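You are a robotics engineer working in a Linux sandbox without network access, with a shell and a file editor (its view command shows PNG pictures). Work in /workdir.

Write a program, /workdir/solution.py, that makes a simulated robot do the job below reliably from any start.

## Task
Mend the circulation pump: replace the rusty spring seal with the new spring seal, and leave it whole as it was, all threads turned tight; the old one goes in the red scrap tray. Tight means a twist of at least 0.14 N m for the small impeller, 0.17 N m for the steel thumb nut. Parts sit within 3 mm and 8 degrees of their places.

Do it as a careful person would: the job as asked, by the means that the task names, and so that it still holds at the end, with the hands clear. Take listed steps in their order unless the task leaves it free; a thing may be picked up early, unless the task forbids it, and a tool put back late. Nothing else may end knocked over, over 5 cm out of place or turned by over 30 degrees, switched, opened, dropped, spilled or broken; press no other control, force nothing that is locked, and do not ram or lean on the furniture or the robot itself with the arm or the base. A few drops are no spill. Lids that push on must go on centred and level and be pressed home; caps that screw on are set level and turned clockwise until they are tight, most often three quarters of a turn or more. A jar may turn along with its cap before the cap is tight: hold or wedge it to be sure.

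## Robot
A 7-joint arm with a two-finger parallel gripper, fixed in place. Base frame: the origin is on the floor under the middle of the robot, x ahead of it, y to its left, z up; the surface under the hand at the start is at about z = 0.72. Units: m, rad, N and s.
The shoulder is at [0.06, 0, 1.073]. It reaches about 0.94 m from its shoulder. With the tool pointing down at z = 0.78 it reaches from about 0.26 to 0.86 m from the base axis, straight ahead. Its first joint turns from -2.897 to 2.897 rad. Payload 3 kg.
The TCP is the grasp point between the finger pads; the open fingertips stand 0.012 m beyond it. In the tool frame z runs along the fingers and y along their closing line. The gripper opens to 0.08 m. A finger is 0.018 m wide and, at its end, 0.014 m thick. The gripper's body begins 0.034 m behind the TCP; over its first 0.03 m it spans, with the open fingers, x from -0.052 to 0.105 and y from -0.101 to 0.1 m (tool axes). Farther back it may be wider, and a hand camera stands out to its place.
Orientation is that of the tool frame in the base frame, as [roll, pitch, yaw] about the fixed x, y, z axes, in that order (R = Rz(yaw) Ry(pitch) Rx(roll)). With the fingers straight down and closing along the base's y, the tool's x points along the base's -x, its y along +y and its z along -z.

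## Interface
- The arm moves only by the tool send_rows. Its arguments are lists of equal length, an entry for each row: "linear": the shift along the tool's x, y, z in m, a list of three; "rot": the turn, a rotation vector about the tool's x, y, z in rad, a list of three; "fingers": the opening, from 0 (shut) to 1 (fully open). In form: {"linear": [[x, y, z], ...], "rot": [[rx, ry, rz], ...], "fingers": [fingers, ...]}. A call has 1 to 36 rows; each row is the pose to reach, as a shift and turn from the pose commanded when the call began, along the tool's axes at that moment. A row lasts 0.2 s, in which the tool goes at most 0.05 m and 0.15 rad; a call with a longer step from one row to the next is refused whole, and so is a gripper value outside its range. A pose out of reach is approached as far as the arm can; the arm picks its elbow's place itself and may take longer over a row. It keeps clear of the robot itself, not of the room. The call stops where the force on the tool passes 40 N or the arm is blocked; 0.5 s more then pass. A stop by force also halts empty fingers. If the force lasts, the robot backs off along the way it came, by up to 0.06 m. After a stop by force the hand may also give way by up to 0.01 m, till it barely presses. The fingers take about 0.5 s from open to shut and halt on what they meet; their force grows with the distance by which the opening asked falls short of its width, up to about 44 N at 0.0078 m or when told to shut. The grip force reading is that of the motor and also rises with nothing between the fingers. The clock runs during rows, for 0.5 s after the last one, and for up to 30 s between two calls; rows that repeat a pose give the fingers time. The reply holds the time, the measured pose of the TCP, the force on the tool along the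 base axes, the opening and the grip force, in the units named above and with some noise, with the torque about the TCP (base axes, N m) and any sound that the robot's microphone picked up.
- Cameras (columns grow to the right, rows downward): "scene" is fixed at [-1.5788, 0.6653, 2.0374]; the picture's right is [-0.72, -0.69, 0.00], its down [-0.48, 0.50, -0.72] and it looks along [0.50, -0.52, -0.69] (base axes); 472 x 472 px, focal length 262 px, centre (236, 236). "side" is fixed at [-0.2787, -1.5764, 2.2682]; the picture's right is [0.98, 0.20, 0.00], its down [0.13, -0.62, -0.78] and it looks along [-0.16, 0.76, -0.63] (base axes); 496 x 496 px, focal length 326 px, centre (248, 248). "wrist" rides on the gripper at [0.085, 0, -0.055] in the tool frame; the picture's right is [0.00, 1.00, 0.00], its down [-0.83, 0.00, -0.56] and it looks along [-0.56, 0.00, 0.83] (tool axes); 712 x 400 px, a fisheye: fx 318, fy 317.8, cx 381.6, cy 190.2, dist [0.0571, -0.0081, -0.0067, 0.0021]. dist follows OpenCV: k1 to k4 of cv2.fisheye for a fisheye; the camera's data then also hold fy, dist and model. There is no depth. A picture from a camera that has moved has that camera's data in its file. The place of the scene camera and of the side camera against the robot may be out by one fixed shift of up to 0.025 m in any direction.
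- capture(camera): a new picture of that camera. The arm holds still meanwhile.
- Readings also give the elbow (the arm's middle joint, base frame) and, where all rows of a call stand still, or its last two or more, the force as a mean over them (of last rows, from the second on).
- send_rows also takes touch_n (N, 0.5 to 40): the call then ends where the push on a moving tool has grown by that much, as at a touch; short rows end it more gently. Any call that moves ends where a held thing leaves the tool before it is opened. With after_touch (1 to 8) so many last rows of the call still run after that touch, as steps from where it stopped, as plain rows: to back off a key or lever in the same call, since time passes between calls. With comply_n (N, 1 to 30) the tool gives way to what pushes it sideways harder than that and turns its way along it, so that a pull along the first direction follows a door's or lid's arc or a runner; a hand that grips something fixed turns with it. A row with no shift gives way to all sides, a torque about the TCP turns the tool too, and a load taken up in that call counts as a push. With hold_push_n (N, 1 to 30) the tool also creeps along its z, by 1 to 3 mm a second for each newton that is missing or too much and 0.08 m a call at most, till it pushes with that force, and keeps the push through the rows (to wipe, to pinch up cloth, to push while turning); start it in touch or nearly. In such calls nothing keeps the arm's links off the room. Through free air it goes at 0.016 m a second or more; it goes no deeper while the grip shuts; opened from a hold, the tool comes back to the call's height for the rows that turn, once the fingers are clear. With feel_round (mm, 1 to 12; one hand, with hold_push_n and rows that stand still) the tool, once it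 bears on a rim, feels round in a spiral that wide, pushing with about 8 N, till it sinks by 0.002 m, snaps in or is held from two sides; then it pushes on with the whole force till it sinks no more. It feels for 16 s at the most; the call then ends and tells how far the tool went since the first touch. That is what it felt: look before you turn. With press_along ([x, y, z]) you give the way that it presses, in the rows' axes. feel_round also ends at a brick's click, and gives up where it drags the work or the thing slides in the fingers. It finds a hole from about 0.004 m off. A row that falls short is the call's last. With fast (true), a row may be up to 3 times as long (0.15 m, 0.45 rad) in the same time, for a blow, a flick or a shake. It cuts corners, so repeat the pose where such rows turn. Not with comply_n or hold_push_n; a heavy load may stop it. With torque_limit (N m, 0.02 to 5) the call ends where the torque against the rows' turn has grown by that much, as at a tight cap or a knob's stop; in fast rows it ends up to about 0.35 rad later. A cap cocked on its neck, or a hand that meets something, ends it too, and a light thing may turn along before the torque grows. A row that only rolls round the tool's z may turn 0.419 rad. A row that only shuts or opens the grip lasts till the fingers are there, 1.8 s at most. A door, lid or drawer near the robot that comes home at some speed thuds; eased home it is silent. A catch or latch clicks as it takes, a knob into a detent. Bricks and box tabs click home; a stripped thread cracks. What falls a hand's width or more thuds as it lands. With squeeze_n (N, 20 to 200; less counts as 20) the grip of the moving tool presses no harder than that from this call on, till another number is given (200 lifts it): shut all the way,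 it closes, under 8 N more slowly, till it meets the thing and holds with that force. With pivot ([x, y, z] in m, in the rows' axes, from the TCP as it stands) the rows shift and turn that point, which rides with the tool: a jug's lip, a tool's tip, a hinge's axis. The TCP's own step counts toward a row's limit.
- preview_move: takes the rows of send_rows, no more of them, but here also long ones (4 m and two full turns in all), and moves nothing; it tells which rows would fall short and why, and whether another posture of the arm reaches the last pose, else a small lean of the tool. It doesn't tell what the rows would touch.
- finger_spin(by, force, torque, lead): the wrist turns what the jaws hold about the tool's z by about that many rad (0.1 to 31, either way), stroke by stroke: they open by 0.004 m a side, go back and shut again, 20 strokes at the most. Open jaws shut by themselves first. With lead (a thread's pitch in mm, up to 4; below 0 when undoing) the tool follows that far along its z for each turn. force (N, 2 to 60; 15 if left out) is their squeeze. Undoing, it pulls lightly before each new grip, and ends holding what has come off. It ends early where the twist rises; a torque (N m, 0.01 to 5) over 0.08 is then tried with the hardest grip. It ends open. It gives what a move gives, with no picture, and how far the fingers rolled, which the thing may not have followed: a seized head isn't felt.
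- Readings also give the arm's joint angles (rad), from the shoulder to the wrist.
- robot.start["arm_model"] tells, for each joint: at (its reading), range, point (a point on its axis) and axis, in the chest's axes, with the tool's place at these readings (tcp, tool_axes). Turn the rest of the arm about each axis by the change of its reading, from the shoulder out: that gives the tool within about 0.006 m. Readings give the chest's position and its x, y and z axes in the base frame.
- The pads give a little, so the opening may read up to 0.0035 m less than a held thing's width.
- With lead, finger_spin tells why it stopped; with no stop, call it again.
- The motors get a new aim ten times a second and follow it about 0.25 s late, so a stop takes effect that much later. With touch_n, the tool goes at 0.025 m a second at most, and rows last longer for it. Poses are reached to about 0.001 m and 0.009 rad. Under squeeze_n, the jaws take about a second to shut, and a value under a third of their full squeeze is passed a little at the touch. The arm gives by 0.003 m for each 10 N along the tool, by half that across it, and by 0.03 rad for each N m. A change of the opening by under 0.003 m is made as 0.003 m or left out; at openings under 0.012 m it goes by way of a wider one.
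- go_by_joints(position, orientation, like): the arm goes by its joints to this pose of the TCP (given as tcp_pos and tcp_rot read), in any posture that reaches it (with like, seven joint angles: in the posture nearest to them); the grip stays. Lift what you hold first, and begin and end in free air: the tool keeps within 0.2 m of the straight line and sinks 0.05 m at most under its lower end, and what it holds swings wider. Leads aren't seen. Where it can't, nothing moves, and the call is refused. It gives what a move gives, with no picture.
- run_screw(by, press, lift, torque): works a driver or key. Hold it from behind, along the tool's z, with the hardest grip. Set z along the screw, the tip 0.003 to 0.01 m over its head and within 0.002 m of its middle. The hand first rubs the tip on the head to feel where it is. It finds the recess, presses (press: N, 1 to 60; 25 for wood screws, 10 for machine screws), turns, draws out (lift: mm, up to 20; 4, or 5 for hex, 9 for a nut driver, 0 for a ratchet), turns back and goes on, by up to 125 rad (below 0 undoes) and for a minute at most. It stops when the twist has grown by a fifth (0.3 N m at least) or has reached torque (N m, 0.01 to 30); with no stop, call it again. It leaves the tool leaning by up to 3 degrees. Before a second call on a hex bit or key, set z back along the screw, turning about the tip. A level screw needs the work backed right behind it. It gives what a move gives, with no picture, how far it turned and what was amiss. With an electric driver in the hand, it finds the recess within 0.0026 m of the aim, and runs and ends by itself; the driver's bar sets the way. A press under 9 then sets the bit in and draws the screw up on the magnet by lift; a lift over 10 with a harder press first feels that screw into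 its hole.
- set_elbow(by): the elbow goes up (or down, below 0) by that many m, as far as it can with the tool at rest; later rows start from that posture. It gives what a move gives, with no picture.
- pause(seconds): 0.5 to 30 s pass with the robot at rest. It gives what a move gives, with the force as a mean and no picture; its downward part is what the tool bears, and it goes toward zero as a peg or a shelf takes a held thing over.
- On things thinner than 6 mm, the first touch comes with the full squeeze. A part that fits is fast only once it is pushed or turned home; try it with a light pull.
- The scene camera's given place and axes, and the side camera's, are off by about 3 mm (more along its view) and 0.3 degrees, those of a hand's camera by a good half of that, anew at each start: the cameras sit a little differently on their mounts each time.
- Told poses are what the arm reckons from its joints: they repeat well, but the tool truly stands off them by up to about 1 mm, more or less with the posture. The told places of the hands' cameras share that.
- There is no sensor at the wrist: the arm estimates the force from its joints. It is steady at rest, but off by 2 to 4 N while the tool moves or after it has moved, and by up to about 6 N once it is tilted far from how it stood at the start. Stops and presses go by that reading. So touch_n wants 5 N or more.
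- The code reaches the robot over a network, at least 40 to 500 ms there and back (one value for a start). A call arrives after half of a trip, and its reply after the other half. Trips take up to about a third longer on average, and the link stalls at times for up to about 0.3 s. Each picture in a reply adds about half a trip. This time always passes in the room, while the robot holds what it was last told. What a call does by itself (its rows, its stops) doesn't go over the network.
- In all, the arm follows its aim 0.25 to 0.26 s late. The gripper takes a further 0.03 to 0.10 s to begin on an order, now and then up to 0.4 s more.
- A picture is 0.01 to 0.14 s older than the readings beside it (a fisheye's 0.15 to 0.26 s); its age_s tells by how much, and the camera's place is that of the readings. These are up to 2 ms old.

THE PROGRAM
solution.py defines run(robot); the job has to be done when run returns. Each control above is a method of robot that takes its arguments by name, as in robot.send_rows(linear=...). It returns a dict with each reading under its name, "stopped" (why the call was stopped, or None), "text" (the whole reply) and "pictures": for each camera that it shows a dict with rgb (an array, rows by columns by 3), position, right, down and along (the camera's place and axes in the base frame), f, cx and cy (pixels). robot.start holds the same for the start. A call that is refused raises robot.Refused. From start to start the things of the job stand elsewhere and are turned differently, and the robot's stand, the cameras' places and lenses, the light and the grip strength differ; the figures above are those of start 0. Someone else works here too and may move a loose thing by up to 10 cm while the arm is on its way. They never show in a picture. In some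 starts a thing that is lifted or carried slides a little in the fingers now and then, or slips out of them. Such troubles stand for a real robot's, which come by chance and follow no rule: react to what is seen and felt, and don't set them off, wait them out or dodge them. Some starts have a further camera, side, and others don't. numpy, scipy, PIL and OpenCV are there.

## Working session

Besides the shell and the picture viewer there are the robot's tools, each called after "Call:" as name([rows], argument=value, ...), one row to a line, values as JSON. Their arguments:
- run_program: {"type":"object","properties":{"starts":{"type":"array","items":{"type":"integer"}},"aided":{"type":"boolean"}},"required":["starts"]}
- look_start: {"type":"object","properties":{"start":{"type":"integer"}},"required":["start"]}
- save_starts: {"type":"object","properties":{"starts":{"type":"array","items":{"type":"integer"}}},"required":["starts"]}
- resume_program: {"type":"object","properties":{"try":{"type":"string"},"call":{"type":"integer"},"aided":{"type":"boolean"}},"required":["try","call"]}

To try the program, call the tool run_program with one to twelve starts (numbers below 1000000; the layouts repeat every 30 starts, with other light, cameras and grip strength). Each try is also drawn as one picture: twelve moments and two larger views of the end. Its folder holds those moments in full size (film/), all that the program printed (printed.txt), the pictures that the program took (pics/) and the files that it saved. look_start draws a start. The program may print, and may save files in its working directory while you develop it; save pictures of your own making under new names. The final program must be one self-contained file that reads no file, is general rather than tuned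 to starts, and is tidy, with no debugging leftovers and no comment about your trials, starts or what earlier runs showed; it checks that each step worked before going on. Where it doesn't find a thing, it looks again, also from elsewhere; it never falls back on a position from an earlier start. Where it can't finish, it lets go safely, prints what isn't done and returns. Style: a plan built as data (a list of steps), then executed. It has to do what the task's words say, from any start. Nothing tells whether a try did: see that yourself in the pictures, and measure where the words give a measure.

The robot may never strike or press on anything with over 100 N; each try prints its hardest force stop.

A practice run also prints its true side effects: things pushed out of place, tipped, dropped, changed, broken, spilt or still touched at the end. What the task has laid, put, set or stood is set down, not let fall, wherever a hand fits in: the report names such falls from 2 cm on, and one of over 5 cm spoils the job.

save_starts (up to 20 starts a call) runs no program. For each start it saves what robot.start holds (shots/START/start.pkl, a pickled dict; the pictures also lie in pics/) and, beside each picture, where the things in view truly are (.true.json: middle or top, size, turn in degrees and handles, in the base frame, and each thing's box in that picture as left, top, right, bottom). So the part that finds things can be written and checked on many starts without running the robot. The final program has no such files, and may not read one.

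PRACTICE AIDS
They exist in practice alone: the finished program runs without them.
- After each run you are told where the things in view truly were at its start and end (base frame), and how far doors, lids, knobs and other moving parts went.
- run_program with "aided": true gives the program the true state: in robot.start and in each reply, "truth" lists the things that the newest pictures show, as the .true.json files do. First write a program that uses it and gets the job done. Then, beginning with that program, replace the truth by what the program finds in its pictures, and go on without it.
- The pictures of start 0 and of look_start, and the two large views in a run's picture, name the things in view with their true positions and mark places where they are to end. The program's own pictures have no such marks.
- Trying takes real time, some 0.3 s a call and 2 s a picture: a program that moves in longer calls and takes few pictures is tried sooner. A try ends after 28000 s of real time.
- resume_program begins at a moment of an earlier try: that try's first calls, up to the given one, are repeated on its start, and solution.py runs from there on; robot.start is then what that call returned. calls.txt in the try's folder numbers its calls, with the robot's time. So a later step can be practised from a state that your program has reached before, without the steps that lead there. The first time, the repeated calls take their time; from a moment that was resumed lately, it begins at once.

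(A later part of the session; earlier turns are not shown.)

Call:
run_program(starts=[38,42,44,50,33,57], aided=true)

```text
start 38: the program ran to its end; ended at 976 s after 387 calls; force stops 0; side effects: none; picture: runs/049_start38/film.png
truly, at the start (base frame, m): new spring seal middle [0.517, 0.608, 0.728], turned 128.0 degrees; small pump housing middle [0.588, 0.418, 0.828], turned -45.0 degrees; steel thumb nut middle [0.631, 0.462, 0.847], turned -45.0 degrees; steel thumb nut middle [0.533, 0.431, 0.847], turned -45.0 degrees; steel thumb nut middle [0.601, 0.364, 0.847], turned -45.0 degrees; red scrap tray top [0.412, 0.528, 0.724], turned 101.0 degrees; red scrap tray middle [0.412, 0.528, 0.735], turned 101.0 degrees
truly, at the end (base frame, m): new spring seal middle [0.474, 0.58, 0.728], turned 73.0 degrees; small pump housing middle [0.588, 0.418, 0.828], turned -45.0 degrees; steel thumb nut middle [0.5, 0.54, 0.726], turned -161.0 degrees; red scrap tray top [0.411, 0.524, 0.724], turned 101.0 degrees; red scrap tray middle [0.411, 0.524, 0.735], turned 101.0 degrees; pump leaflet middle [0.663, 0.693, 0.853], turned -35.0 degrees
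tray left nut [ 42. -27.   4.] [] got it 169 s; tray moved 3
jig left nut [ -8. -76.  90.] [  -8. -193.   13.] [180.] got it 119 s; tray moved 1
jig left nut [ 34.  78. 100.] [ 29. 159.   0.] [] got it 99 s; tray moved 0
jig left nut [-16. -80.  90.] [ -10. -112.   13.] [180.] got it 116 s; tray moved 1
jig left nut [-24. -76.  90.] [ -17. -171.    0.] [] got it 27 s; tray moved 0

start 42: the program ran to its end; ended at 911 s after 179 calls; force stops 0; side effects: none; picture: runs/049_start42/film.png
truly, at the start (base frame, m): new spring seal middle [0.609, 0.498, 0.728], turned 111.0 degrees; small pump housing middle [0.623, 0.312, 0.828], turned -45.0 degrees; steel thumb nut middle [0.667, 0.356, 0.847], turned -45.0 degrees; steel thumb nut middle [0.569, 0.325, 0.847], turned -45.0 degrees; steel thumb nut middle [0.636, 0.258, 0.847], turned -45.0 degrees; red scrap tray top [0.476, 0.579, 0.724], turned 9.0 degrees
truly, at the end (base frame, m): new spring seal middle [0.476, 0.58, 0.732], turned 157.0 degrees; small pump housing middle [0.623, 0.312, 0.828], turned -45.0 degrees; small impeller middle [0.626, 0.315, 0.823], turned -45.0 degrees; steel thumb nut middle [0.667, 0.356, 0.847], turned -45.0 degrees; steel thumb nut middle [0.501, 0.601, 0.737], turned -30.0 degrees; steel thumb nut middle [0.636, 0.258, 0.847], turned -45.0 degrees; red scrap tray top [0.476, 0.579, 0.724], turned 9.0 degrees; red scrap tray middle [0.476, 0.579, 0.735], turned 9.0 degrees; pump leaflet middle [0.649, 0.683, 0.853], turned -44.0 degrees
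dump left nut: a part is not to be seen on the table
dump left nut: a part is not to be seen on the table
dump left nut: a part is not to be seen on the table
dump left nut: a part is not to be seen on the table
dump left nut: a part is not to be seen on the table
dump left nut: a part is not to be seen on the table

start 44: the program ran to its end; ended at 1926 s after 584 calls; force stops 2, the hardest at 40 N; side effects: we nut1 on the floor; picture: runs/049_start44/film.png
truly, at the start (base frame, m): new spring seal middle [0.133, 0.667, 0.728], turned -94.0 degrees; small pump housing middle [0.22, 0.562, 0.828], turned 0.0 degrees; steel thumb nut middle [0.22, 0.623, 0.847], turned 0.0 degrees; steel thumb nut middle [0.172, 0.532, 0.847], turned 0.0 degrees; steel thumb nut middle [0.267, 0.532, 0.847], turned 0.0 degrees; red scrap tray top [0.058, 0.489, 0.724], turned -14.0 degrees; red scrap tray middle [0.058, 0.489, 0.735], turned -14.0 degrees
truly, at the end (base frame, m): new spring seal middle [0.348, 0.622, 0.728], turned -95.0 degrees; small pump housing middle [0.22, 0.562, 0.828], turned 0.0 degrees; steel thumb nut middle [0.22, 0.623, 0.847], turned 0.0 degrees; steel thumb nut middle [1.215, 0.167, 0.013], turned 173.0 degrees; steel thumb nut middle [0.267, 0.532, 0.847], turned -2.0 degrees; red scrap tray top [0.061, 0.486, 0.724], turned -14.0 degrees; red scrap tray middle [0.061, 0.486, 0.735], turned -14.0 degrees; pump leaflet middle [0.041, 0.832, 0.853], turned -2.0 degrees
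tray left nut [ 43. -28.   4.] [] got it 172 s; tray moved 4
jig left nut [-71. -45.  90.] [-80. -45.   0.] [] get left nut: stopped in row 3: the force on the tool passed its limit at 40 N (the readings are from after the stop); the commanded pose is now the measured one
got it 79 s; tray moved 1
jig left nut [-43. -79.  90.] [-42. -84.   0.] [] got it 94 s; tray moved 2
jig left nut [-27. -84.  80.] [-25. -85.   0.] [] get left nut: stopped in row 2: the force on the tool passed its limit at 40 N (the readings are from after the stop); the commanded pose is now the measured one
got it 49 s; tray moved 2
jig left nut [-80.  37.  80.] [-75. -26.  12.] [90.] get left nut: there is no room for the hand
get left nut: there is no room for the hand
get left nut: there is no room for the hand
get left nut: there is no room for the hand
get left nut: there is no room for the hand
get left nut: there is no room for the hand

start 50: the program ran to its end; ended at 795 s after 240 calls; force stops 1, the hardest at 54 N; side effects: none; picture: runs/049_start50/film.png
truly, at the start (base frame, m): new spring seal middle [0.366, 0.478, 0.728], turned 20.0 degrees; small pump housing middle [0.623, 0.312, 0.828], turned -45.0 degrees; steel thumb nut middle [0.667, 0.356, 0.847], turned -45.0 degrees; steel thumb nut middle [0.569, 0.325, 0.847], turned -45.0 degrees; steel thumb nut middle [0.636, 0.257, 0.847], turned -45.0 degrees; red scrap tray top [0.545, 0.458, 0.724], turned 62.0 degrees; red scrap tray middle [0.545, 0.458, 0.735], turned 62.0 degrees
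truly, at the end (base frame, m): new spring seal middle [0.459, 0.409, 0.728], turned 50.0 degrees; wear ring middle [0.626, 0.315, 0.832], turned -45.0 degrees; small pump housing middle [0.623, 0.312, 0.828], turned -45.0 degrees; small impeller middle [0.626, 0.315, 0.823], turned -45.0 degrees; steel thumb nut middle [0.667, 0.356, 0.847], turned -55.0 degrees; steel thumb nut middle [0.708, 0.352, 0.726], turned 144.0 degrees; steel thumb nut middle [0.636, 0.257, 0.847], turned -45.0 degrees; red scrap tray top [0.543, 0.457, 0.724], turned 62.0 degrees; red scrap tray middle [0.543, 0.457, 0.735], turned 62.0 degrees; pump leaflet middle [0.63, 0.674, 0.853], turned -44.0 degrees
tray left nut [ 36. -25.   4.] [] got it 157 s; tray moved 2
jig left nut [ 69. -40.  80.] [ 80. -32.  12.] [90.] get left nut: stopped in row 3: the force on the tool passed its limit at 54 N (the readings are from after the stop); the commanded pose is now the measured one
get left nut: the arm has fallen short
get left nut: there is no room for the hand
get left nut: there is no room for the hand
get left nut: there is no room for the hand
get left nut: there is no room for the hand

start 33: the program ran to its end; ended at 1507 s after 387 calls; force stops 0; side effects: none; picture: runs/049_start33/film.png
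truly, at the start (base frame, m): new spring seal middle [0.538, 0.588, 0.728], turned -74.0 degrees; small pump housing middle [0.588, 0.418, 0.828], turned -45.0 degrees; steel thumb nut middle [0.632, 0.462, 0.847], turned -45.0 degrees; steel thumb nut middle [0.533, 0.431, 0.847], turned -45.0 degrees; steel thumb nut middle [0.601, 0.363, 0.847], turned -45.0 degrees; red scrap tray top [0.317, 0.677, 0.724], turned -77.0 degrees
truly, at the end (base frame, m): new spring seal middle [0.457, 0.48, 0.728], turned 31.0 degrees; small pump housing middle [0.588, 0.418, 0.828], turned -45.0 degrees; small impeller middle [0.591, 0.421, 0.823], turned -45.0 degrees; steel thumb nut middle [0.632, 0.462, 0.847], turned -45.0 degrees; steel thumb nut middle [0.677, 0.453, 0.726], turned -24.0 degrees; steel thumb nut middle [0.601, 0.363, 0.847], turned -45.0 degrees; red scrap tray top [0.318, 0.678, 0.724], turned -77.0 degrees; pump leaflet middle [0.668, 0.689, 0.853], turned -36.0 degrees
tray left nut [-36.  29.   4.] [] got it 161 s; tray moved 1
jig left nut [-34. -78.  90.] [ -36. -152.    0.] [] got it 26 s; tray moved 0
jig left nut [ 71. -51.  80.] [ 82. -49.   0.] [] get left nut: the arm has fallen short
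get left nut: the arm has fallen short
get left nut: there is no room for the hand
get left nut: row 1 steps farther than a row can; nothing moved
get left nut: there is no room for the hand
get left nut: there is no room for the hand

start 57: the program ran to its end; ended at 1064 s after 253 calls; force stops 0; side effects: we nut1 on the floor; picture: runs/049_start57/film.png
truly, at the start (base frame, m): new spring seal middle [0.373, 0.549, 0.728], turned 97.0 degrees; small pump housing middle [0.659, 0.348, 0.828], turned -45.0 degrees; steel thumb nut middle [0.702, 0.391, 0.847], turned -45.0 degrees; steel thumb nut middle [0.604, 0.36, 0.847], turned -45.0 degrees; steel thumb nut middle [0.671, 0.293, 0.847], turned -45.0 degrees; red scrap tray top [0.503, 0.499, 0.724], turned -112.0 degrees; red scrap tray middle [0.503, 0.499, 0.735], turned -112.0 degrees
truly, at the end (base frame, m): new spring seal middle [0.57, 0.453, 0.728], turned 112.0 degrees; small pump housing middle [0.659, 0.348, 0.828], turned -45.0 degrees; small impeller middle [0.661, 0.35, 0.823], turned -45.0 degrees; steel thumb nut middle [0.702, 0.391, 0.847], turned -45.0 degrees; steel thumb nut middle [0.671, 0.293, 0.847], turned -45.0 degrees; red scrap tray top [0.5, 0.501, 0.724], turned -113.0 degrees; red scrap tray middle [0.5, 0.501, 0.735], turned -113.0 degrees; pump leaflet middle [0.737, 0.642, 0.853], turned -39.0 degrees
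tray left nut [-42. -26.   4.] [] got it 188 s; tray moved 4
jig left nut [-75.  31. 120.] [204. -52.  12.] [90.] get left nut: there is no room for the hand
get left nut: there is no room for the hand
get left nut: there is no room for the hand
get left nut: there is no room for the hand
get left nut: there is no room for the hand
get left nut: there is no room for the hand
```

```bash
cd /workdir; ls; cat build.sh; ls src; wc -l src/*
```

```text
base.py
build.sh
dev_wrap.py
e1.py
ed.py
ex1.py
ex10.py
ex11.py
ex12.py
ex13.py
ex14.py
ex15.py
ex16.py
ex17.py
ex18.py
ex19.py
ex2.py
ex3.py
ex4.py
ex5.py
ex6.py
ex7.py
ex8.py
ex9.py
final_032.py
final_035.py
fp.pkl
layouts.txt
lg.sh
mounts.pkl
pics
post.pkl
probe.py
probe2.py
runs
scores.pkl
shots
sl.sh
solution.py
src
src_018
src_022
src_023
src_027
src_029
src_030
src_031
src_032
src_035
src_046
start0
summ.py
summ2.py
t1.py
t10.py
t11.py
t12.py
t13.py
t14.py
t15.py
t16.py
t17.py
t18.py
t19.py
t2.py
t20.py
t21.py
t22.py
t23.py
t24.py
t25.py
t26.py
t27.py
t28.py
t29.py
t3.py
t30.py
t31.py
t32.py
t33.py
t34.py
t35.py
t36.py
t37.py
t38.py
t4.py
t40.py
t41.py
t41_0.txt
t41_1.txt
t42.py
t5.py
t6.py
t7.py
t8.py
t9.py
t_common.py
v
vw.py
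#!/bin/bash
# usage: build.sh final | build.sh dev [RESUME] [LAST] [experiment file]
cd /workdir
cat src/[a-y]_*.py | python3 -c "
import sys,re
s=sys.stdin.read(); s=re.sub(r'\n+(# -{64})', r'\n\n\n\1', s); sys.stdout.write(s.rstrip('\n')+'\n')" > solution.py
if [ "$1" = dev ]; then
  printf "\nRESUME = ${2:-None}\nLAST = ${3:-None}\nEXPERIMENT = None\n" >> solution.py
  cat dev_wrap.py >> solution.py
  [ -n "$4" ] && cat $4 >> solution.py
fi
python3 -c "import ast;ast.parse(open('solution.py').read())"; python3 -m pyflakes solution.py 2>/dev/null | head; wc -l solution.py
a_model.py
b_vision.py
c_bench.py
d_arm.py
e_mechanic.py
f_plan.py
  200 src/a_model.py
  222 src/b_vision.py
  271 src/c_bench.py
  174 src/d_arm.py
  632 src/e_mechanic.py
   38 src/f_plan.py
 1537 total
```

```bash
cd /workdir; for s in 44 50 33 57; do echo "=== $s"; tail -n 40 runs/049_start$s/log.txt | cut -c1-220; done
```

```text
=== 44
 570 1833.3   > pick_up left nut
 570 1833.3     > choose_hand left nut
 570 1833.3     !! choose_hand: Cramped there is no room for the hand
 570 1833.3   !! pick_up: Cramped there is no room for the hand
 570 1833.3   > drag_out left nut
 570 1833.3     > search left nut
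 571 1846.7       . 2r d[-11.4,-25.9,-3.6] rz0.00 f0  -> [245.4,497.7,940.7] w0.0 g26 F[0, -1, -2] Tz-0.07 J7 0.76
 572 1846.7       picture
 572 1846.7       > review 
 572 1846.7       < review new seal [56.9,-129.1,0.0] est-true [0.7,0.3,0.2] tilt 0 yaw -95.0
 573 1859.9       . 6r d[-45.9,185.8,-14.2] rz0.00 f0  -> [60.2,545.5,940.3] w0.0 g27 F[2, -2, -2] Tz0.02 J7 1.09
 574 1859.9       picture
 574 1859.9       > review 
 575 1871.5       . 7r d[0.2,-279.8,0.2] rz0.00 f0  -> [340.6,544.9,940.0] w0.0 g26 F[0, 0, -1] Tz-0.02 J7 0.68
 576 1871.5       picture
 576 1871.5       > review 
 576 1871.5       < review new seal [56.7,-128.2,0.0] est-true [-0.2,0.1,0.2] tilt 0 yaw -95.0
 577 1884.7       . 12r d[-0.2,480.3,-0.4] rz0.00 f0  -> [-140.4,545.2,941.1] w0.0 g26 F[3, -1, -2] Tz-0.22 J7 1.42
 578 1884.7       picture
 578 1884.7       > review 
 579 1898.0       . 12r d[-38.3,-260.0,-11.7] rz1.24 f0  -> [120.3,585.0,940.6] w0.0 g26 F[1, -1, -3] Tz-0.07 J7 1.98
 580 1898.0       picture
 580 1898.0       > review 
 581 1912.8       . 22r d[-165.6,-47.9,-51.1] rz-2.48 f0  -> [299.6,585.4,940.7] w0.0 g27 F[-1, -1, -2] Tz0.03 J7 -0.29
 582 1912.8       picture
 582 1912.8       > review 
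 582 1912.8       < review new seal [57.3,-128.6,0.0] est-true [0.2,0.7,0.2] tilt 0 yaw -95.0
 583 1925.5       . 12r d[-48.1,117.8,-14.7] rz1.24 f0  -> [220.0,484.7,940.4] w0.0 g26 F[1, -1, -2] Tz-0.16 J7 0.78
 584 1925.5       picture
 584 1925.5       > review 
 584 1925.5       < review new seal [57.2,-128.6,0.0] est-true [0.2,0.6,0.2] tilt 0 yaw -95.0
 584 1925.5     < search [-74.6,33.4,12.4][87. 90.] est-true [-80.6,-41.4,-108.4] tilt 0 yaw -2.0
 584 1925.5     > plan_drag left nut
 584 1925.5       > choose_hand left nut
 584 1925.5       < choose_hand uv [-72.6,40.8,21.3] yaw 120 tilt -40
 584 1925.5       > choose_hand left nut
 584 1925.5       !! choose_hand: Cramped there is no room for the hand
 584 1925.5     !! plan_drag: Cramped there is no room for the hand
 584 1925.5   !! drag_out: Cramped there is no room for the hand
 584 1925.5 !! pick_out: Cramped there is no room for the hand
=== 50
 236  766.2       !! choose_hand: Cramped there is no room for the hand
 236  766.2     !! plan_drag: Cramped there is no room for the hand
 236  766.2   !! drag_out: Cramped there is no room for the hand
 236  766.2 !! pick_out: Cramped there is no room for the hand
 236  766.2 > pick_out left nut
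 236  766.2   > pick_up left nut
 236  766.2     > choose_hand left nut
 236  766.2     !! choose_hand: Cramped there is no room for the hand
 236  766.2   !! pick_up: Cramped there is no room for the hand
 236  766.2   > drag_out left nut
 236  766.2     > search left nut
 237  780.7       . 2r d[-0.0,-0.9,-0.0] rz-0.00 f0  -> [669.4,314.3,940.0] w0.0 g0 F[0, -1, 0] Tz0.10 J7 0.43
 238  780.7       picture
 238  780.7       > review 
 238  780.7       < review new seal [-51.8,184.6,0.0] est-true [-1.0,-0.4,0.2] tilt 0 yaw 50.0
 238  780.7     < search [85.4,-31.7,0.0][0.] est-true [0.1,0.9,0.2] tilt 0 yaw 144.0
 238  780.7     > plan_drag left nut
 238  780.7       > choose_hand left nut
 238  780.7       !! choose_hand: Cramped there is no room for the hand
 238  780.7     !! plan_drag: Cramped there is no room for the hand
 238  780.7   !! drag_out: Cramped there is no room for the hand
 238  780.7 !! pick_out: Cramped there is no room for the hand
 238  780.7 > pick_out left nut
 238  780.7   > pick_up left nut
 238  780.7     > choose_hand left nut
 238  780.7     !! choose_hand: Cramped there is no room for the hand
 238  780.7   !! pick_up: Cramped there is no room for the hand
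 238  780.7   > drag_out left nut
 238  780.7     > search left nut
 239  794.6       . 2r d[0.2,0.1,0.0] rz0.00 f0  -> [668.9,313.0,939.6] w0.0 g0 F[1, 1, 0] Tz0.19 J7 0.43
 240  794.6       picture
 240  794.6       > review 
 240  794.6       < review new seal [-51.6,184.6,0.0] est-true [-0.8,-0.3,0.2] tilt 0 yaw 50.0
 240  794.6     < search [85.0,-31.9,0.0][0.] est-true [-0.1,0.5,0.2] tilt 0 yaw 144.0
 240  794.6     > plan_drag left nut
 240  794.6       > choose_hand left nut
 240  794.6       !! choose_hand: Cramped there is no room for the hand
 240  794.6     !! plan_drag: Cramped there is no room for the hand
 240  794.6   !! drag_out: Cramped there is no room for the hand
 240  794.6 !! pick_out: Cramped there is no room for the hand
=== 33
 377 1439.1       < review new seal [-51.2,136.4,0.0] est-true [0.6,0.8,0.4] tilt 0 yaw 31.0
 378 1452.3       . 12r d[-48.0,-255.7,-14.9] rz1.25 f0  -> [531.9,503.6,940.2] w0.0 g30 F[1, -1, 1] Tz-0.16 J7 1.76
 379 1452.3       picture
 379 1452.3       > review 
 379 1452.3       < review new seal [-52.5,135.8,0.0] est-true [0.1,-0.6,0.4] tilt 0 yaw 31.0
 380 1467.6       . 22r d[-165.6,-48.4,-51.3] rz-2.48 f0  -> [661.4,378.1,940.1] w0.0 g31 F[2, 0, 2] Tz-0.07 J7 -0.58
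 381 1467.6       picture
 381 1467.6       > review 
 381 1467.6     < search [84.9,-37.0,0.0][-12.] est-true [-0.6,1.6,0.4] tilt 0 yaw -24.0
 381 1467.6     > plan_drag left nut
 381 1467.6       > choose_hand left nut
 381 1467.6       !! choose_hand: Cramped there is no room for the hand
 381 1467.6     !! plan_drag: Cramped there is no room for the hand
 381 1467.6   !! drag_out: Cramped there is no room for the hand
 381 1467.6 !! pick_out: Cramped there is no room for the hand
 381 1467.6 > pick_out left nut
 381 1467.6   > pick_up left nut
 381 1467.6     > choose_hand left nut
 381 1467.6     !! choose_hand: Cramped there is no room for the hand
 381 1467.6   !! pick_up: Cramped there is no room for the hand
 381 1467.6   > drag_out left nut
 381 1467.6     > search left nut
 382 1482.3       . 12r d[-41.2,11.8,-12.8] rz1.24 f0  -> [629.0,408.9,940.1] w0.0 g31 F[2, 0, 2] Tz-0.20 J7 0.54
 383 1482.3       picture
 383 1482.3       > review 
 383 1482.3       < review new seal [-51.9,136.4,0.0] est-true [0.1,0.3,0.4] tilt 0 yaw 31.0
 384 1494.9       . 6r d[37.7,195.6,11.4] rz0.00 f0  -> [463.2,517.9,940.1] w0.0 g31 F[2, -1, 2] Tz-0.14 J7 0.80
 385 1494.9       picture
 385 1494.9       > review 
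 385 1494.9       < review new seal [-51.6,136.2,0.0] est-true [0.4,0.4,0.4] tilt 0 yaw 31.0
 386 1506.6       . 7r d[0.3,-279.6,0.1] rz0.00 f0  -> [662.1,320.5,940.4] w0.0 g31 F[1, 1, 2] Tz-0.11 J7 0.42
 387 1506.6       picture
 387 1506.6       > review 
 387 1506.6     < search [84.8,-38.5,0.0][2.] est-true [0.4,0.5,0.4] tilt 0 yaw -24.0
 387 1506.6     > plan_drag left nut
 387 1506.6       > choose_hand left nut
 387 1506.6       !! choose_hand: Cramped there is no room for the hand
 387 1506.6     !! plan_drag: Cramped there is no room for the hand
 387 1506.6   !! drag_out: Cramped there is no room for the hand
 387 1506.6 !! pick_out: Cramped there is no room for the hand
=== 57
 239  970.1 > pick_out left nut
 239  970.1   > pick_up left nut
 239  970.1     > choose_hand left nut
 239  970.1     !! choose_hand: Cramped there is no room for the hand
 239  970.1   !! pick_up: Cramped there is no room for the hand
 239  970.1   > drag_out left nut
 239  970.1     > search left nut
 240  982.3       . 3r d[-68.6,-45.7,-21.2] rz0.00 f35  -> [687.4,312.2,939.7] w34.8 g0 F[-1, -1, -2] Tz0.07 J7 0.53
 241  982.3       picture
 241  982.3       > review 
 241  982.3       < review new seal [8.7,137.0,0.0] est-true [0.5,0.0,0.3] tilt 0 yaw 112.0
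 242  994.1       . 6r d[11.3,205.5,3.4] rz0.00 f35  -> [534.1,449.3,939.6] w34.8 g0 F[0, 0, -2] Tz-0.05 J7 0.82
 243  994.1       picture
 243  994.1       > review 
 243  994.1       < review new seal [9.2,136.7,0.0] est-true [1.0,0.2,0.3] tilt 0 yaw 112.0
 244 1007.3       . 7r d[17.7,-271.7,5.4] rz0.00 f35  -> [712.6,243.3,940.1] w34.8 g0 F[1, 0, -2] Tz0.09 J7 0.44
 245 1007.3       picture
 245 1007.3       > review 
 246 1021.0       . 12r d[-17.1,471.8,-5.6] rz-0.00 f35  -> [392.6,591.1,940.1] w34.8 g0 F[1, -1, -1] Tz0.09 J7 1.09
 247 1021.0       picture
 247 1021.0       > review 
 247 1021.0       < review new seal [8.2,136.9,0.0] est-true [0.2,-0.4,0.3] tilt 0 yaw 112.0
 248 1034.4       . 12r d[-38.4,-260.1,-11.7] rz1.24 f35  -> [604.6,434.7,940.5] w34.8 g0 F[0, 0, -2] Tz0.00 J7 1.79
 249 1034.4       picture
 249 1034.4       > review 
 249 1034.4       < review new seal [8.8,136.6,0.0] est-true [0.8,-0.2,0.3] tilt 0 yaw 112.0
 250 1049.8       . 22r d[-165.7,-48.1,-51.3] rz-2.48 f35  -> [732.5,307.3,940.5] w34.8 g0 F[-1, 0, -1] Tz0.13 J7 -0.58
 251 1049.8       picture
 251 1049.8       > review 
 252 1063.3       . 12r d[-48.3,118.0,-14.7] rz1.24 f35  -> [604.4,293.8,940.1] w34.8 g0 F[0, 0, -2] Tz-0.07 J7 0.59
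 253 1063.3       picture
 253 1063.3       > review 
 253 1063.3       < review new seal [8.6,136.7,0.0] est-true [0.6,-0.3,0.3] tilt 0 yaw 112.0
 253 1063.3     < search [203.3,-51.9,12.4][323.  90.] est-true [139.7,65.7,-108.3] tilt 0 yaw -45.0
 253 1063.3     > plan_drag left nut
 253 1063.3       > choose_hand left nut
 253 1063.3       !! choose_hand: Cramped there is no room for the hand
 253 1063.3     !! plan_drag: Cramped there is no room for the hand
 253 1063.3   !! drag_out: Cramped there is no room for the hand
 253 1063.3 !! pick_out: Cramped there is no room for the hand
```

```bash
cd /workdir; cat src/a_model.py src/c_bench.py
```

```text
"""Mends the circulation pump: strips it, swaps the spring seal, builds it up and tightens it.

The wrist camera finds the pump and every loose part; touch confirms heights and twist.
Lengths are in m. A pose is [x, y, z, yaw] of a part's underside; a tipped part has a pitch too.
"""
from contextlib import suppress
from dataclasses import dataclass
from itertools import product
from typing import NamedTuple

import cv2
import numpy as np
from scipy import ndimage
from scipy.optimize import least_squares
from scipy.spatial.transform import Rotation

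UP = np.array([0.0, 0.0, 1.0])
TABLE_GUESS = 0.72
FINGERTIP = 0.012
FULL_OPENING = 0.08


class Setback(Exception):
    """A step has gone wrong."""


class Cramped(Setback):
    """There is no room for the hand."""


class Slipped(Setback):
    """The held part has left the fingers."""


# ---------------------------------------------------------------- shapes

class Drum(NamedTuple):
    """An upright cylinder in a part's own frame; a plain one shows no edges while the part stands."""
    radius: float
    bottom: float
    top: float
    bore: float = 0.0
    x: float = 0.0
    y: float = 0.0
    plain: bool = False


STUD_ANGLES = np.radians([125.0, -125.0, 0.0])
STUDS = 0.058 * np.c_[np.cos(STUD_ANGLES), np.sin(STUD_ANGLES)]

JIG = (Drum(0.049, 0, 0.074), Drum(0.005, 0, 0.099),
       *(Drum(0.009, 0.06, 0.068, 0, x, y) for x, y in STUDS),
       *(Drum(0.003, 0, 0.132, 0, x, y) for x, y in STUDS))
PLATE_HALF, PLATE_TOP = 0.068, 0.007
TRAY_HALF, TRAY_FLOOR, TRAY_RIM = np.array([0.06, 0.05]), 0.004, 0.03


class Kind(NamedTuple):
    """What is known of a sort of part. It is gripped by the first drum of its shape."""
    shape: tuple
    seat: float            # its underside over the table when it is fitted
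    grip: float            # the TCP over its underside
    entry: float           # the height over the seat below which it may meet the pump
    face: tuple            # inner radius, outer radius and height of a face of even colour
    tint: tuple            # that face's lightness, redness and blueness against the table (from, to)
    feeler: float          # the opening at which the fingertips land on its top
    rest: float = 0.0      # the height over the seat at which its thread or push fit begins
    turns: float = 0.0     # of its thread
    twist: float = 0.0     # N m that count as tight
    headroom: float = 0.0  # how much higher it is gripped to spin it down, lest the fingertips drag on it
    push: float = 7.0      # N with which it is pressed home
    keyed: bool = False    # its yaw matters
    tumbles: bool = False  # it may lie on its side after a fall
    one_way: bool = False  # or upside down, which for it is not the same as upright

    @property
    def width(self):
        return 2 * self.shape[0].radius

    @property
    def height(self):
        return self.shape[0].top

    @property
    def footprint(self):
        return max(drum.radius for drum in self.shape)

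    @property
    def opening(self):
        return self.width + 0.01

    def grip_height(self, tilt):
        """The TCP over the underside, with the corners of tilted fingers clear of the ground."""
        return np.maximum(self.grip, 0.0015 + FINGERTIP * np.cos(tilt) + 0.0105 * abs(np.sin(tilt)))


NUT = Kind(shape=(Drum(0.0124, 0.005, 0.013, 0.0033), Drum(0.0075, 0, 0.005, 0.0033, plain=True)),
           seat=0.121, grip=0.0155, entry=0.011, face=(0.004, 0.011, 0.013),
           tint=((-1.0, 2), (-0.25, 0.05), (0.06, 0.45)), feeler=0.0, rest=0.0063, turns=6.1, twist=0.17,
           tumbles=True, one_way=True)
HOUSING = Kind(shape=(Drum(0.0205, 0.054, 0.080, 0.0157), Drum(0.0452, 0, 0.054),
                      *(Drum(0.009, 0.047, 0.053, 0.004, x, y) for x, y in STUDS),
                      *(Drum(0.008, 0.047, 0.053, 0, 0.86 * x, 0.86 * y, True) for x, y in STUDS),
                      *(Drum(0.011, 0.018, 0.040, 0, x, 0, True) for x in (-0.046, -0.056, -0.066))),
               seat=0.068, grip=0.074, entry=0.064, face=(0.022, 0.043, 0.054),
               tint=((-4, -0.7), (-0.25, 0.25), (-0.1, 0.5)), feeler=0.024, push=10.0, keyed=True)
RING = Kind(shape=(Drum(0.0193, 0, 0.0084, 0.0155),),
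            seat=0.1074, grip=0.0135, entry=0.011, face=(0.0155, 0.019, 0.0084),
            tint=((-1.5, 2), (0.0, 0.45), (-3, -0.25)), feeler=0.034)
IMPELLER = Kind(shape=(Drum(0.015, 0.0205, 0.031, 0.0115), Drum(0.0282, 0.0076, 0.019)),
                seat=0.087, grip=0.0335, entry=0.012, face=(0.017, 0.027, 0.02),
                tint=((-0.7, 2), (-0.15, 0.05), (0.035, 0.3)), feeler=0.013, rest=0.0045, turns=3.2, twist=0.14,
                headroom=0.0025)
NEW_SEAL = Kind(shape=(Drum(0.0113, 0, 0.016, 0.005),),
                seat=0.071, grip=0.0165, entry=0.028, face=(0.005, 0.0095, 0.016),
                tint=((-1.2, 2), (-3, -0.13), (0.28, 3)), feeler=0.015, rest=0.016, push=22.0, tumbles=True)
OLD_SEAL = NEW_SEAL._replace(tint=((-4, -0.5), (-0.2, 0.5), (-0.4, 0.4)))


@dataclass(eq=False)
class Part:
    kind: Kind
    home: np.ndarray         # its pose in the whole pump
    pose: np.ndarray = None  # where it was last seen; None while it is held or lost
    fitted: bool = True      # it is on its stud, shaft or seat
    fallen: bool = False     # it may not be upright
    spot: np.ndarray = None  # a place on the table that is kept for it


def heading(angle):
    """The level unit vector(s) at this angle from the base's x."""
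    return np.stack([np.cos(angle), np.sin(angle), np.zeros_like(angle)], -1)


def wrap(angle):
    return (angle + np.pi) % (2 * np.pi) - np.pi


def tipped(pose):
    return len(pose) > 4


def lying(pose):
    """On its side, not upside down."""
    return tipped(pose) and pose[4] < 2


def axes_of(pose):
    return Rotation.from_euler("ZY", [pose[3], pose[4] if tipped(pose) else 0]).as_matrix()


def placed(pose, points):
    """Points of a thing's own frame, in the room."""
    return pose[:3] + np.asarray(points) @ axes_of(pose).T


def local(pose, points):
    """Points of the room, in a thing's own frame."""
    return (np.asarray(points) - pose[:3]) @ axes_of(pose)


def apart(a, b):
    """The level distance between points."""
    return np.linalg.norm(np.asarray(a)[..., :2] - np.asarray(b)[..., :2], axis=-1)


def tool_axes(yaw, tilt=0.0):
    """The tool pointing down, its camera looking towards yaw; tilt swings the fingers that way."""
    angles = np.stack(np.broadcast_arrays(yaw, -np.asarray(tilt)), -1)
    return Rotation.from_euler("ZY", angles).as_matrix() @ np.diag([-1.0, 1.0, -1.0])


def circle(radius, count=24):
    return radius * heading(np.arange(count) * 2 * np.pi / count)


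def hand_boxes(opening):
    """The fingers, the palm and the camera as boxes (low corner, high corner) in the tool frame."""
    w = opening / 2
    finger = [((-0.010, w, -0.010), (0.010, w + 0.015, FINGERTIP)),
              ((-0.011, w + 0.004, -0.036), (0.011, w + 0.026, -0.010))]
    mirrored = [((a[0], -b[1], a[2]), (b[0], -a[1], b[2])) for a, b in finger]
    body = [((-0.021, -0.102, -0.075), (0.021, 0.102, -0.034)),
            ((-0.034, -0.109, -0.130), (0.034, 0.109, -0.075)),
            ((0.000, -0.024, -0.130), (0.110, 0.024, -0.047))]
    return np.array(finger + mirrored + body)


def hand_points(opening):
    """Points all over the hand and the wrist, and where the fingertips pass as they shut, in the tool frame."""
    passed = opening / 2 - np.array([0.003, 0.006, 0.009])
    points = [list(product((-0.008, 0, 0.008), (*passed, *-passed), [FINGERTIP]))]
    for low, high in hand_boxes(opening):
        counts = np.ceil((high - low) / 0.009).astype(int)
        index = np.indices(counts + 1).reshape(3, -1).T
        points.append(low + (high - low) * index[((index == 0) | (index == counts)).any(1)] / counts)
    wrist = [(0.033, 0.046), (0.043, 0.046), *((0.053, back) for back in np.arange(0.046, 0.1, 0.009)),
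             *((0.058, back) for back in np.arange(0.1, 0.16, 0.01)),
             *((0.070, back) for back in np.arange(0.16, 0.31, 0.03))]
    return np.concatenate(points + [circle(radius, 48) - back * UP for radius, back in wrist])
# ---------------------------------------------------------------- the bench

class Bench:
    """The table top in the pump's frame, and what stands on it."""
    CELL, CORNER, SIZE = 0.003, np.array([-0.4, -0.8, 0.0]), (310, 534)
    SURE = 0.5  # the score of a sighting that can be relied on

    def __init__(self, pump, views):
        self.pump, self.level = pump, pump[2]
        self.flat = self.CORNER + self.CELL * np.stack([*np.indices(self.SIZE), np.zeros(self.SIZE)], -1)
        self.cells = placed(pump, self.flat)
        self.parts, self.tray = [], None
        self.learn_colour(views[0])
        self.chart(views)

    def learn_colour(self, view):
        """The table is the yellowest large surface round the jig."""
        near = self.cells[(abs(apart(self.cells, self.pump) - 0.15) < 0.05)]
        colours = view.colours(near)[view.sees(near)]
        colours = colours[colours[:, 1] < np.median(colours[:, 1]) + 0.25]
        self.colour = np.median(colours[colours[:, 2] <= np.percentile(colours[:, 2], 60)], axis=0)

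    def tints(self, view, points):
        """The colours at these points against the table's, allowing for the view's exposure."""
        near = self.cells[::5, ::5][apart(self.cells[::5, ::5], view.tcp) < 0.3]
        tints = view.colours(near)[view.sees(near)] - self.colour
        bare = tints[(abs(tints[:, 1:]) < 0.06).all(1), 0]
        return view.colours(points) - self.colour - [np.median(bare) if len(bare) > 20 else 0, 0, 0]

    def chart(self, views):
        """Maps the table's outline, the slope of the leaflet behind it and the cabinet at its left end."""
        bare, red = np.zeros((2, *self.SIZE), bool)
        for view in views:
            light, redness, blue = np.moveaxis(self.tints(view, self.cells), -1, 0)
            seen = view.sees(self.cells)
            bare |= seen & (light > -0.9) & (abs(redness - 0.04) < 0.11) & (-0.22 < blue) & (blue < 0.06)
            red |= seen & (redness > 0.12)
        labels = ndimage.label(ndimage.binary_opening(bare | red, iterations=2))[0]
        radius = apart(self.cells, self.pump)
        table = labels == np.argmax(np.bincount(labels[(radius < 0.2) & (labels > 0)], minlength=1))
        table |= self.on_plate(self.cells, 0.02)
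        table = ndimage.binary_fill_holes(ndimage.binary_closing(table, np.ones((7, 7))))
        depth = self.flat[..., 0]
        behind = np.where(~table & (np.cumsum(table, 0) > 20), depth, np.inf).min(0)
        behind = ndimage.minimum_filter1d(np.where(behind > 0, behind, np.inf), 7)
        self.top = table & (depth < behind)
        self.rim_gap = ndimage.distance_transform_edt(self.top) * self.CELL
        self.span = np.percentile(self.flat[self.top][:, 1], [0.5, 99.5])
        self.backdrop = np.clip((depth - behind + 0.005) / np.tan(np.radians(22)), 0, 0.3)
        beyond = self.flat[..., 1] - self.span[1]
        self.backdrop = np.maximum(self.backdrop, np.select([beyond > 0.02, beyond > -0.025], [0.27, 0.17]))

    def lookup(self, chart, points):
        index = np.rint((local(self.pump, points) - self.CORNER)[..., :2] / self.CELL).astype(int)
        return chart[np.clip(index[..., 0], 0, self.SIZE[0] - 1), np.clip(index[..., 1], 0, self.SIZE[1] - 1)]

    def in_tray(self, points, margin=0.0):
        if self.tray is None:
            return np.zeros(np.shape(points)[:-1], bool)
        return (abs(local(self.tray, points)[..., :2]) < TRAY_HALF + margin).all(-1)

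    def on_plate(self, points, margin=0.0):
        return (abs(local(self.pump, points)[..., :2]) < PLATE_HALF + margin).all(-1)

    def support(self, points):
        """The height on which a loose part would stand at these points."""
        return self.level + np.where(self.on_plate(points), PLATE_TOP, TRAY_FLOOR * self.in_tray(points))

    def foot(self, part):
        """The point of the ground under the middle of a loose part."""
        middle = placed(part.pose, part.kind.height / 2 * UP)
        return np.array([*middle[:2], self.support(middle)]) if tipped(part.pose) else part.pose[:3]

    def loose(self):
        return [part for part in self.parts if not part.fitted and part.pose is not None]

    def solids(self, without=None):
        return [(JIG, self.pump)] + [(part.kind.shape, part.pose) for part in self.parts
                                     if part is not without and part.pose is not None]

    def heights(self, margins, without=None):
        """The height of everything, with a layer for each margin by which things are grown."""
        heights = self.support(self.cells) - self.level + self.backdrop
        heights[self.in_tray(self.cells) & ~self.in_tray(self.cells, -0.006)] = TRAY_RIM
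        for shape, pose in self.solids(without):
            near = apart(self.cells, pose) < 0.085
            cells, tops = self.cells[near], heights[near]
            for drum in shape:
                inside = apart(cells, placed(pose, [drum.x, drum.y, 0])) < drum.radius + self.CELL / 2
                tops[inside] = np.maximum(tops[inside], pose[2] + drum.top - self.level)
            heights[near] = tops
        layers = []
        for margin in margins:
            disc = cv2.getStructuringElement(cv2.MORPH_ELLIPSE, (2 * round(margin / self.CELL) + 1,) * 2)
            layers.append(cv2.dilate(heights + margin * (heights > 0.02), disc))
        return self.level + np.stack(layers, -1)

    def clearance(self, heights, tcps, axes, points):
        """For each pose of the tool and each layer of heights, how far the given points stand over it."""
        room = tcps[:, None] + points @ np.swapaxes(axes, -1, -2)
        return (room[..., 2:] - self.lookup(heights, room)).min(1)

    def free_spots(self, part, shoulder):
        """Places on the table for a part. Those cost least that are near, roomy and far from the edges."""
        cells, gap, radius = self.cells[::4, ::4], self.rim_gap[::4, ::4], part.kind.footprint
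        free = (gap > radius + 0.012) & ~self.in_tray(cells, radius + 0.01)
        free &= ~self.on_plate(cells, radius + 0.008)

        def short(distances, wanted):
            return np.maximum(wanted - distances, 0)

        costs = 0.6 * apart(cells, part.home) + 8 * short(gap, 0.09) + 8 * short(apart(cells, self.pump), 0.145)
        costs += 4 * short(0.68, apart(cells, shoulder))
        # The way there should not lead over the pump or the tray.
        way = part.home[:3] + np.linspace(0, 1, 40)[:, None, None, None] * (cells - part.home[:3])
        costs += 12 * short(apart(way, self.pump).min(0), 0.055)
        costs += self.in_tray(way, 0.01).mean(0) * apart(cells, part.home)
        if part.kind is HOUSING:
            costs += 4 * short(apart(cells, self.tray), 0.16)
        for other in self.parts:
            pose = other.spot if other.fitted else other.pose
            if other is not part and pose is not None:
                touching, kinds = radius + other.kind.footprint, (part.kind, other.kind)
                free &= other.fitted | (apart(cells, pose) > touching + 0.012)
                # The housing is in the palm's way, but it is back on the pump when the nuts are fetched.
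                in_the_way = HOUSING in kinds and NUT not in kinds
                costs += 4 * short(apart(cells, pose), 0.18 if in_the_way else touching + 0.04)
        return cells[free], costs[free]

    def tray_spots(self):
        """Places on the tray's floor; the middle costs least."""
        spots = floor_grid([0, 0], 0.02, 0.01, TRAY_FLOOR).reshape(-1, 3)
        return placed(self.tray, spots), 3 * apart(spots, [0, 0])

    def find_tray(self, view):
        """Updates the tray's pose if the view shows the whole of it."""
        outlines = []
        for height in (0.002, TRAY_RIM):
            points = self.cells + height * UP
            red = view.sees(points) & (self.tints(view, points)[..., 1] > 0.45) & (self.backdrop < 0.2)
            labels, count = ndimage.label(ndimage.binary_closing(red, iterations=2))
            if not count:
                return False
            blob = self.cells[labels == 1 + np.argmax(np.bincount(labels.ravel())[1:])]
            outlines.append(cv2.convexHull(np.float32(1000 * blob[:, :2])))
        area, common = cv2.intersectConvexConvex(*outlines)
        if area < 0.75 * 4e6 * TRAY_HALF.prod():
            return False
        centre, size, angle = cv2.minAreaRect(common)
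        if abs(np.sort(size)[::-1] / 1000 - 2 * TRAY_HALF).max() > 0.012:
            return False
        self.tray = np.array([*np.divide(centre, 1000), self.level, np.radians(angle + 90 * (size[1] > size[0]))])
        return True

    def likeness(self, view, kind, points):
        """How well the colours at these points suit a kind of part, from 0 to 1."""
        low, high = np.transpose(kind.tint)
        tints = self.tints(view, points)
        return ramp(np.minimum(tints - low, high - tints) / [0.2, 0.04, 0.04], -0.5, 0.5).min(-1)

    def in_sight(self, view, points, without):
        seen = view.sees(points)
        for shape, pose in self.solids(without):
            if max(drum.top for drum in shape) + pose[2] > self.level + 0.04:
                seen &= ~hidden(points, view.eye, shape, pose)
        return seen

    def align(self, view, kind, pose, reach):
        """Fits the outline of a part that stands near this pose. Gives its pose and how well it matches."""
        pose, edges = fit(view, kind.shape, pose, reach)
        if kind.keyed:
            pose, edges = fit(view, kind.shape, self.face_about(view, kind, pose), 0.003, "xyw")
        return pose, edges

    def match(self, view, kind, foot):
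        """Gives the pose of a part that stands near this foot by its outline and its colour, and a score."""
        inner, outer, height = kind.face
        pose, edges = self.align(view, kind, [*foot, 0], 0.003 + outer / 5)
        face = pose[:3] + circle((inner + outer) / 2) + height * UP
        shown = view.sees(face) & ~hidden(face + 0.001 * UP, view.eye, kind.shape, pose)
        colour = self.likeness(view, kind, face)[shown].sum() / max(shown.sum(), 1)
        return (pose, edges + 0.3 * colour) if edges > 0.4 and colour > 0.4 else (None, 0.0)

    def match_fallen(self, view, kind, foot):
        """The same for a part that may lie any way, judged by its edges and its patch of colour."""
        ray = foot + kind.height * UP - view.eye
        ground = floor_grid(view.eye + ray * (foot - view.eye)[2] / ray[2], 0.03, 0.001, foot[2])
        ground = ground[view.sees(ground)]
        like = self.likeness(view, kind, ground)

        def best_of(guesses):
            best = None, 0.0
            for guess, reach in product(guesses, (0.004, 0.012)):
                pose, edges = fit_fallen(view, kind.shape, guess, reach)
                covered = hidden(ground, view.eye, kind.shape, pose)
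                score = edges + like[covered].sum() / (covered.sum() + like[~covered].sum() + 1)
                if edges > 0.3 and score > best[1]:
                    best = pose, score
            return best

        upright = best_of([[*foot, 0]])
        inverted = best_of([[*(foot + kind.height * UP), 0, np.pi]] if kind.one_way else [])
        on_side = best_of([[*(foot + kind.width / 2 * UP - kind.height / 2 * heading(yaw)), yaw, np.pi / 2]
                           for yaw in np.radians(np.arange(0, 360, 15))])
        # A simpler outline fits more easily, so it has to win by a margin.
        standing = upright if upright[1] > inverted[1] + 0.2 else inverted
        best = standing if standing[1] > on_side[1] + 0.11 else on_side
        return best if best[1] > 0.98 else self.match(view, kind, foot)

    def face_about(self, view, kind, pose):
        """Turns a pose so that the lugs and the outlet of the part fall on its colour."""
        body = [drum for drum in kind.shape if not drum.x]
        lugs = np.array([(drum.x + dx, drum.y + dy, drum.top) for drum in kind.shape if drum.x
                         for dx, dy in ((0.006, 0), (-0.006, 0), (0, 0.006), (0, -0.006))])
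        poses = [np.array([*pose[:3], yaw]) for yaw in np.radians(np.arange(-180, 180, 2.0))]
        points = np.array([placed(turned, lugs) for turned in poses])
        ground = view.eye + (points - view.eye) * ((pose[2] - view.eye[2]) / (points - view.eye)[..., 2:])
        telling = view.sees(points) & ~hidden(ground, view.eye, body, pose)
        score = np.where(telling, self.likeness(view, kind, points), 0.6).mean(1)
        return poses[np.argmax(ndimage.uniform_filter1d(score, 3, mode="wrap"))]

    def doubtful(self, part, points):
        """Where a sighting is never sure: the jig's plate, the floor and other parts may pass for a part."""
        doubt = self.on_plate(points, 0.006) | (self.lookup(self.rim_gap, points) < 0.007)
        for other in self.loose():
            if part.fallen and other is not part:
                doubt |= apart(points, other.pose) < other.kind.footprint + 0.005
        return doubt

    def find(self, view, part, centre, radius, least=SURE):
        """Looks for a loose part within a radius of a centre and updates its pose. Gives a score, or 0."""
        kind, cell = part.kind, 0.002
        inner, outer, height = kind.face
        points = floor_grid(centre, radius + outer + 0.02, cell, self.level)
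        feet = points + (self.support(points) - self.level)[..., None] * UP
        like = self.likeness(view, kind, feet + height * UP) * self.in_sight(view, feet + height * UP, part)
        score = ring_mean(like, inner, outer, cell) - 0.7 * ring_mean(like, outer + 0.012, outer + 0.018, cell)
        score *= (apart(points, centre) < radius) & (apart(points, self.pump) > JIG[0].radius + 0.004)
        score *= self.lookup(ndimage.binary_dilation(self.top, iterations=3), points)
        score *= np.where(self.doubtful(part, points), 0.5, 1)
        for other in self.parts:
            if other is not part and other.pose is not None and other.kind is kind:
                score *= apart(points, other.pose) > kind.footprint + 0.005
        match, best = self.match_fallen if part.fallen and kind.tumbles else self.match, least
        for pose, rating in [match(view, kind, feet[peak]) for peak in peaks(score, 9, 6) if score[peak] > 0.25]:
            if rating and self.doubtful(part, placed(pose, kind.height / 2 * UP)):
                rating /= 4
            if rating > best:
                part.pose, best = pose, rating
        return best if best > least else 0.0

    def follow(self, view, part):
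        """Finds a part again where it was. A lying one may mirror the table, so its outline has to do."""
        kind, pose = part.kind, part.pose
        if self.find(view, part, pose, 0.012, least=0.0):
            return True
        if not lying(pose):
            return False
        guesses = pose, [*placed(pose, kind.height * UP), pose[3] + np.pi, pose[4]]
        pose, edges = max((fit_fallen(view, kind.shape, guess, 0.006) for guess in guesses), key=lambda one: one[1])
        if edges > 0.45:
            part.pose = pose
        return edges > 0.45

    def review(self, view):
        """Brings the tray and the loose parts up to date. Gives the parts that the view shows."""
        self.find_tray(view)
        loose = [part for part in self.loose() if apart(part.pose, view.tcp) < 0.25
                 and self.in_sight(view, part.pose[None, :3] + part.kind.height * UP, part)[0]]
        shown = [part for part in loose if self.follow(view, part)]
        return shown + [part for part in loose if part not in shown and self.find(view, part, part.pose, 0.125)]
```

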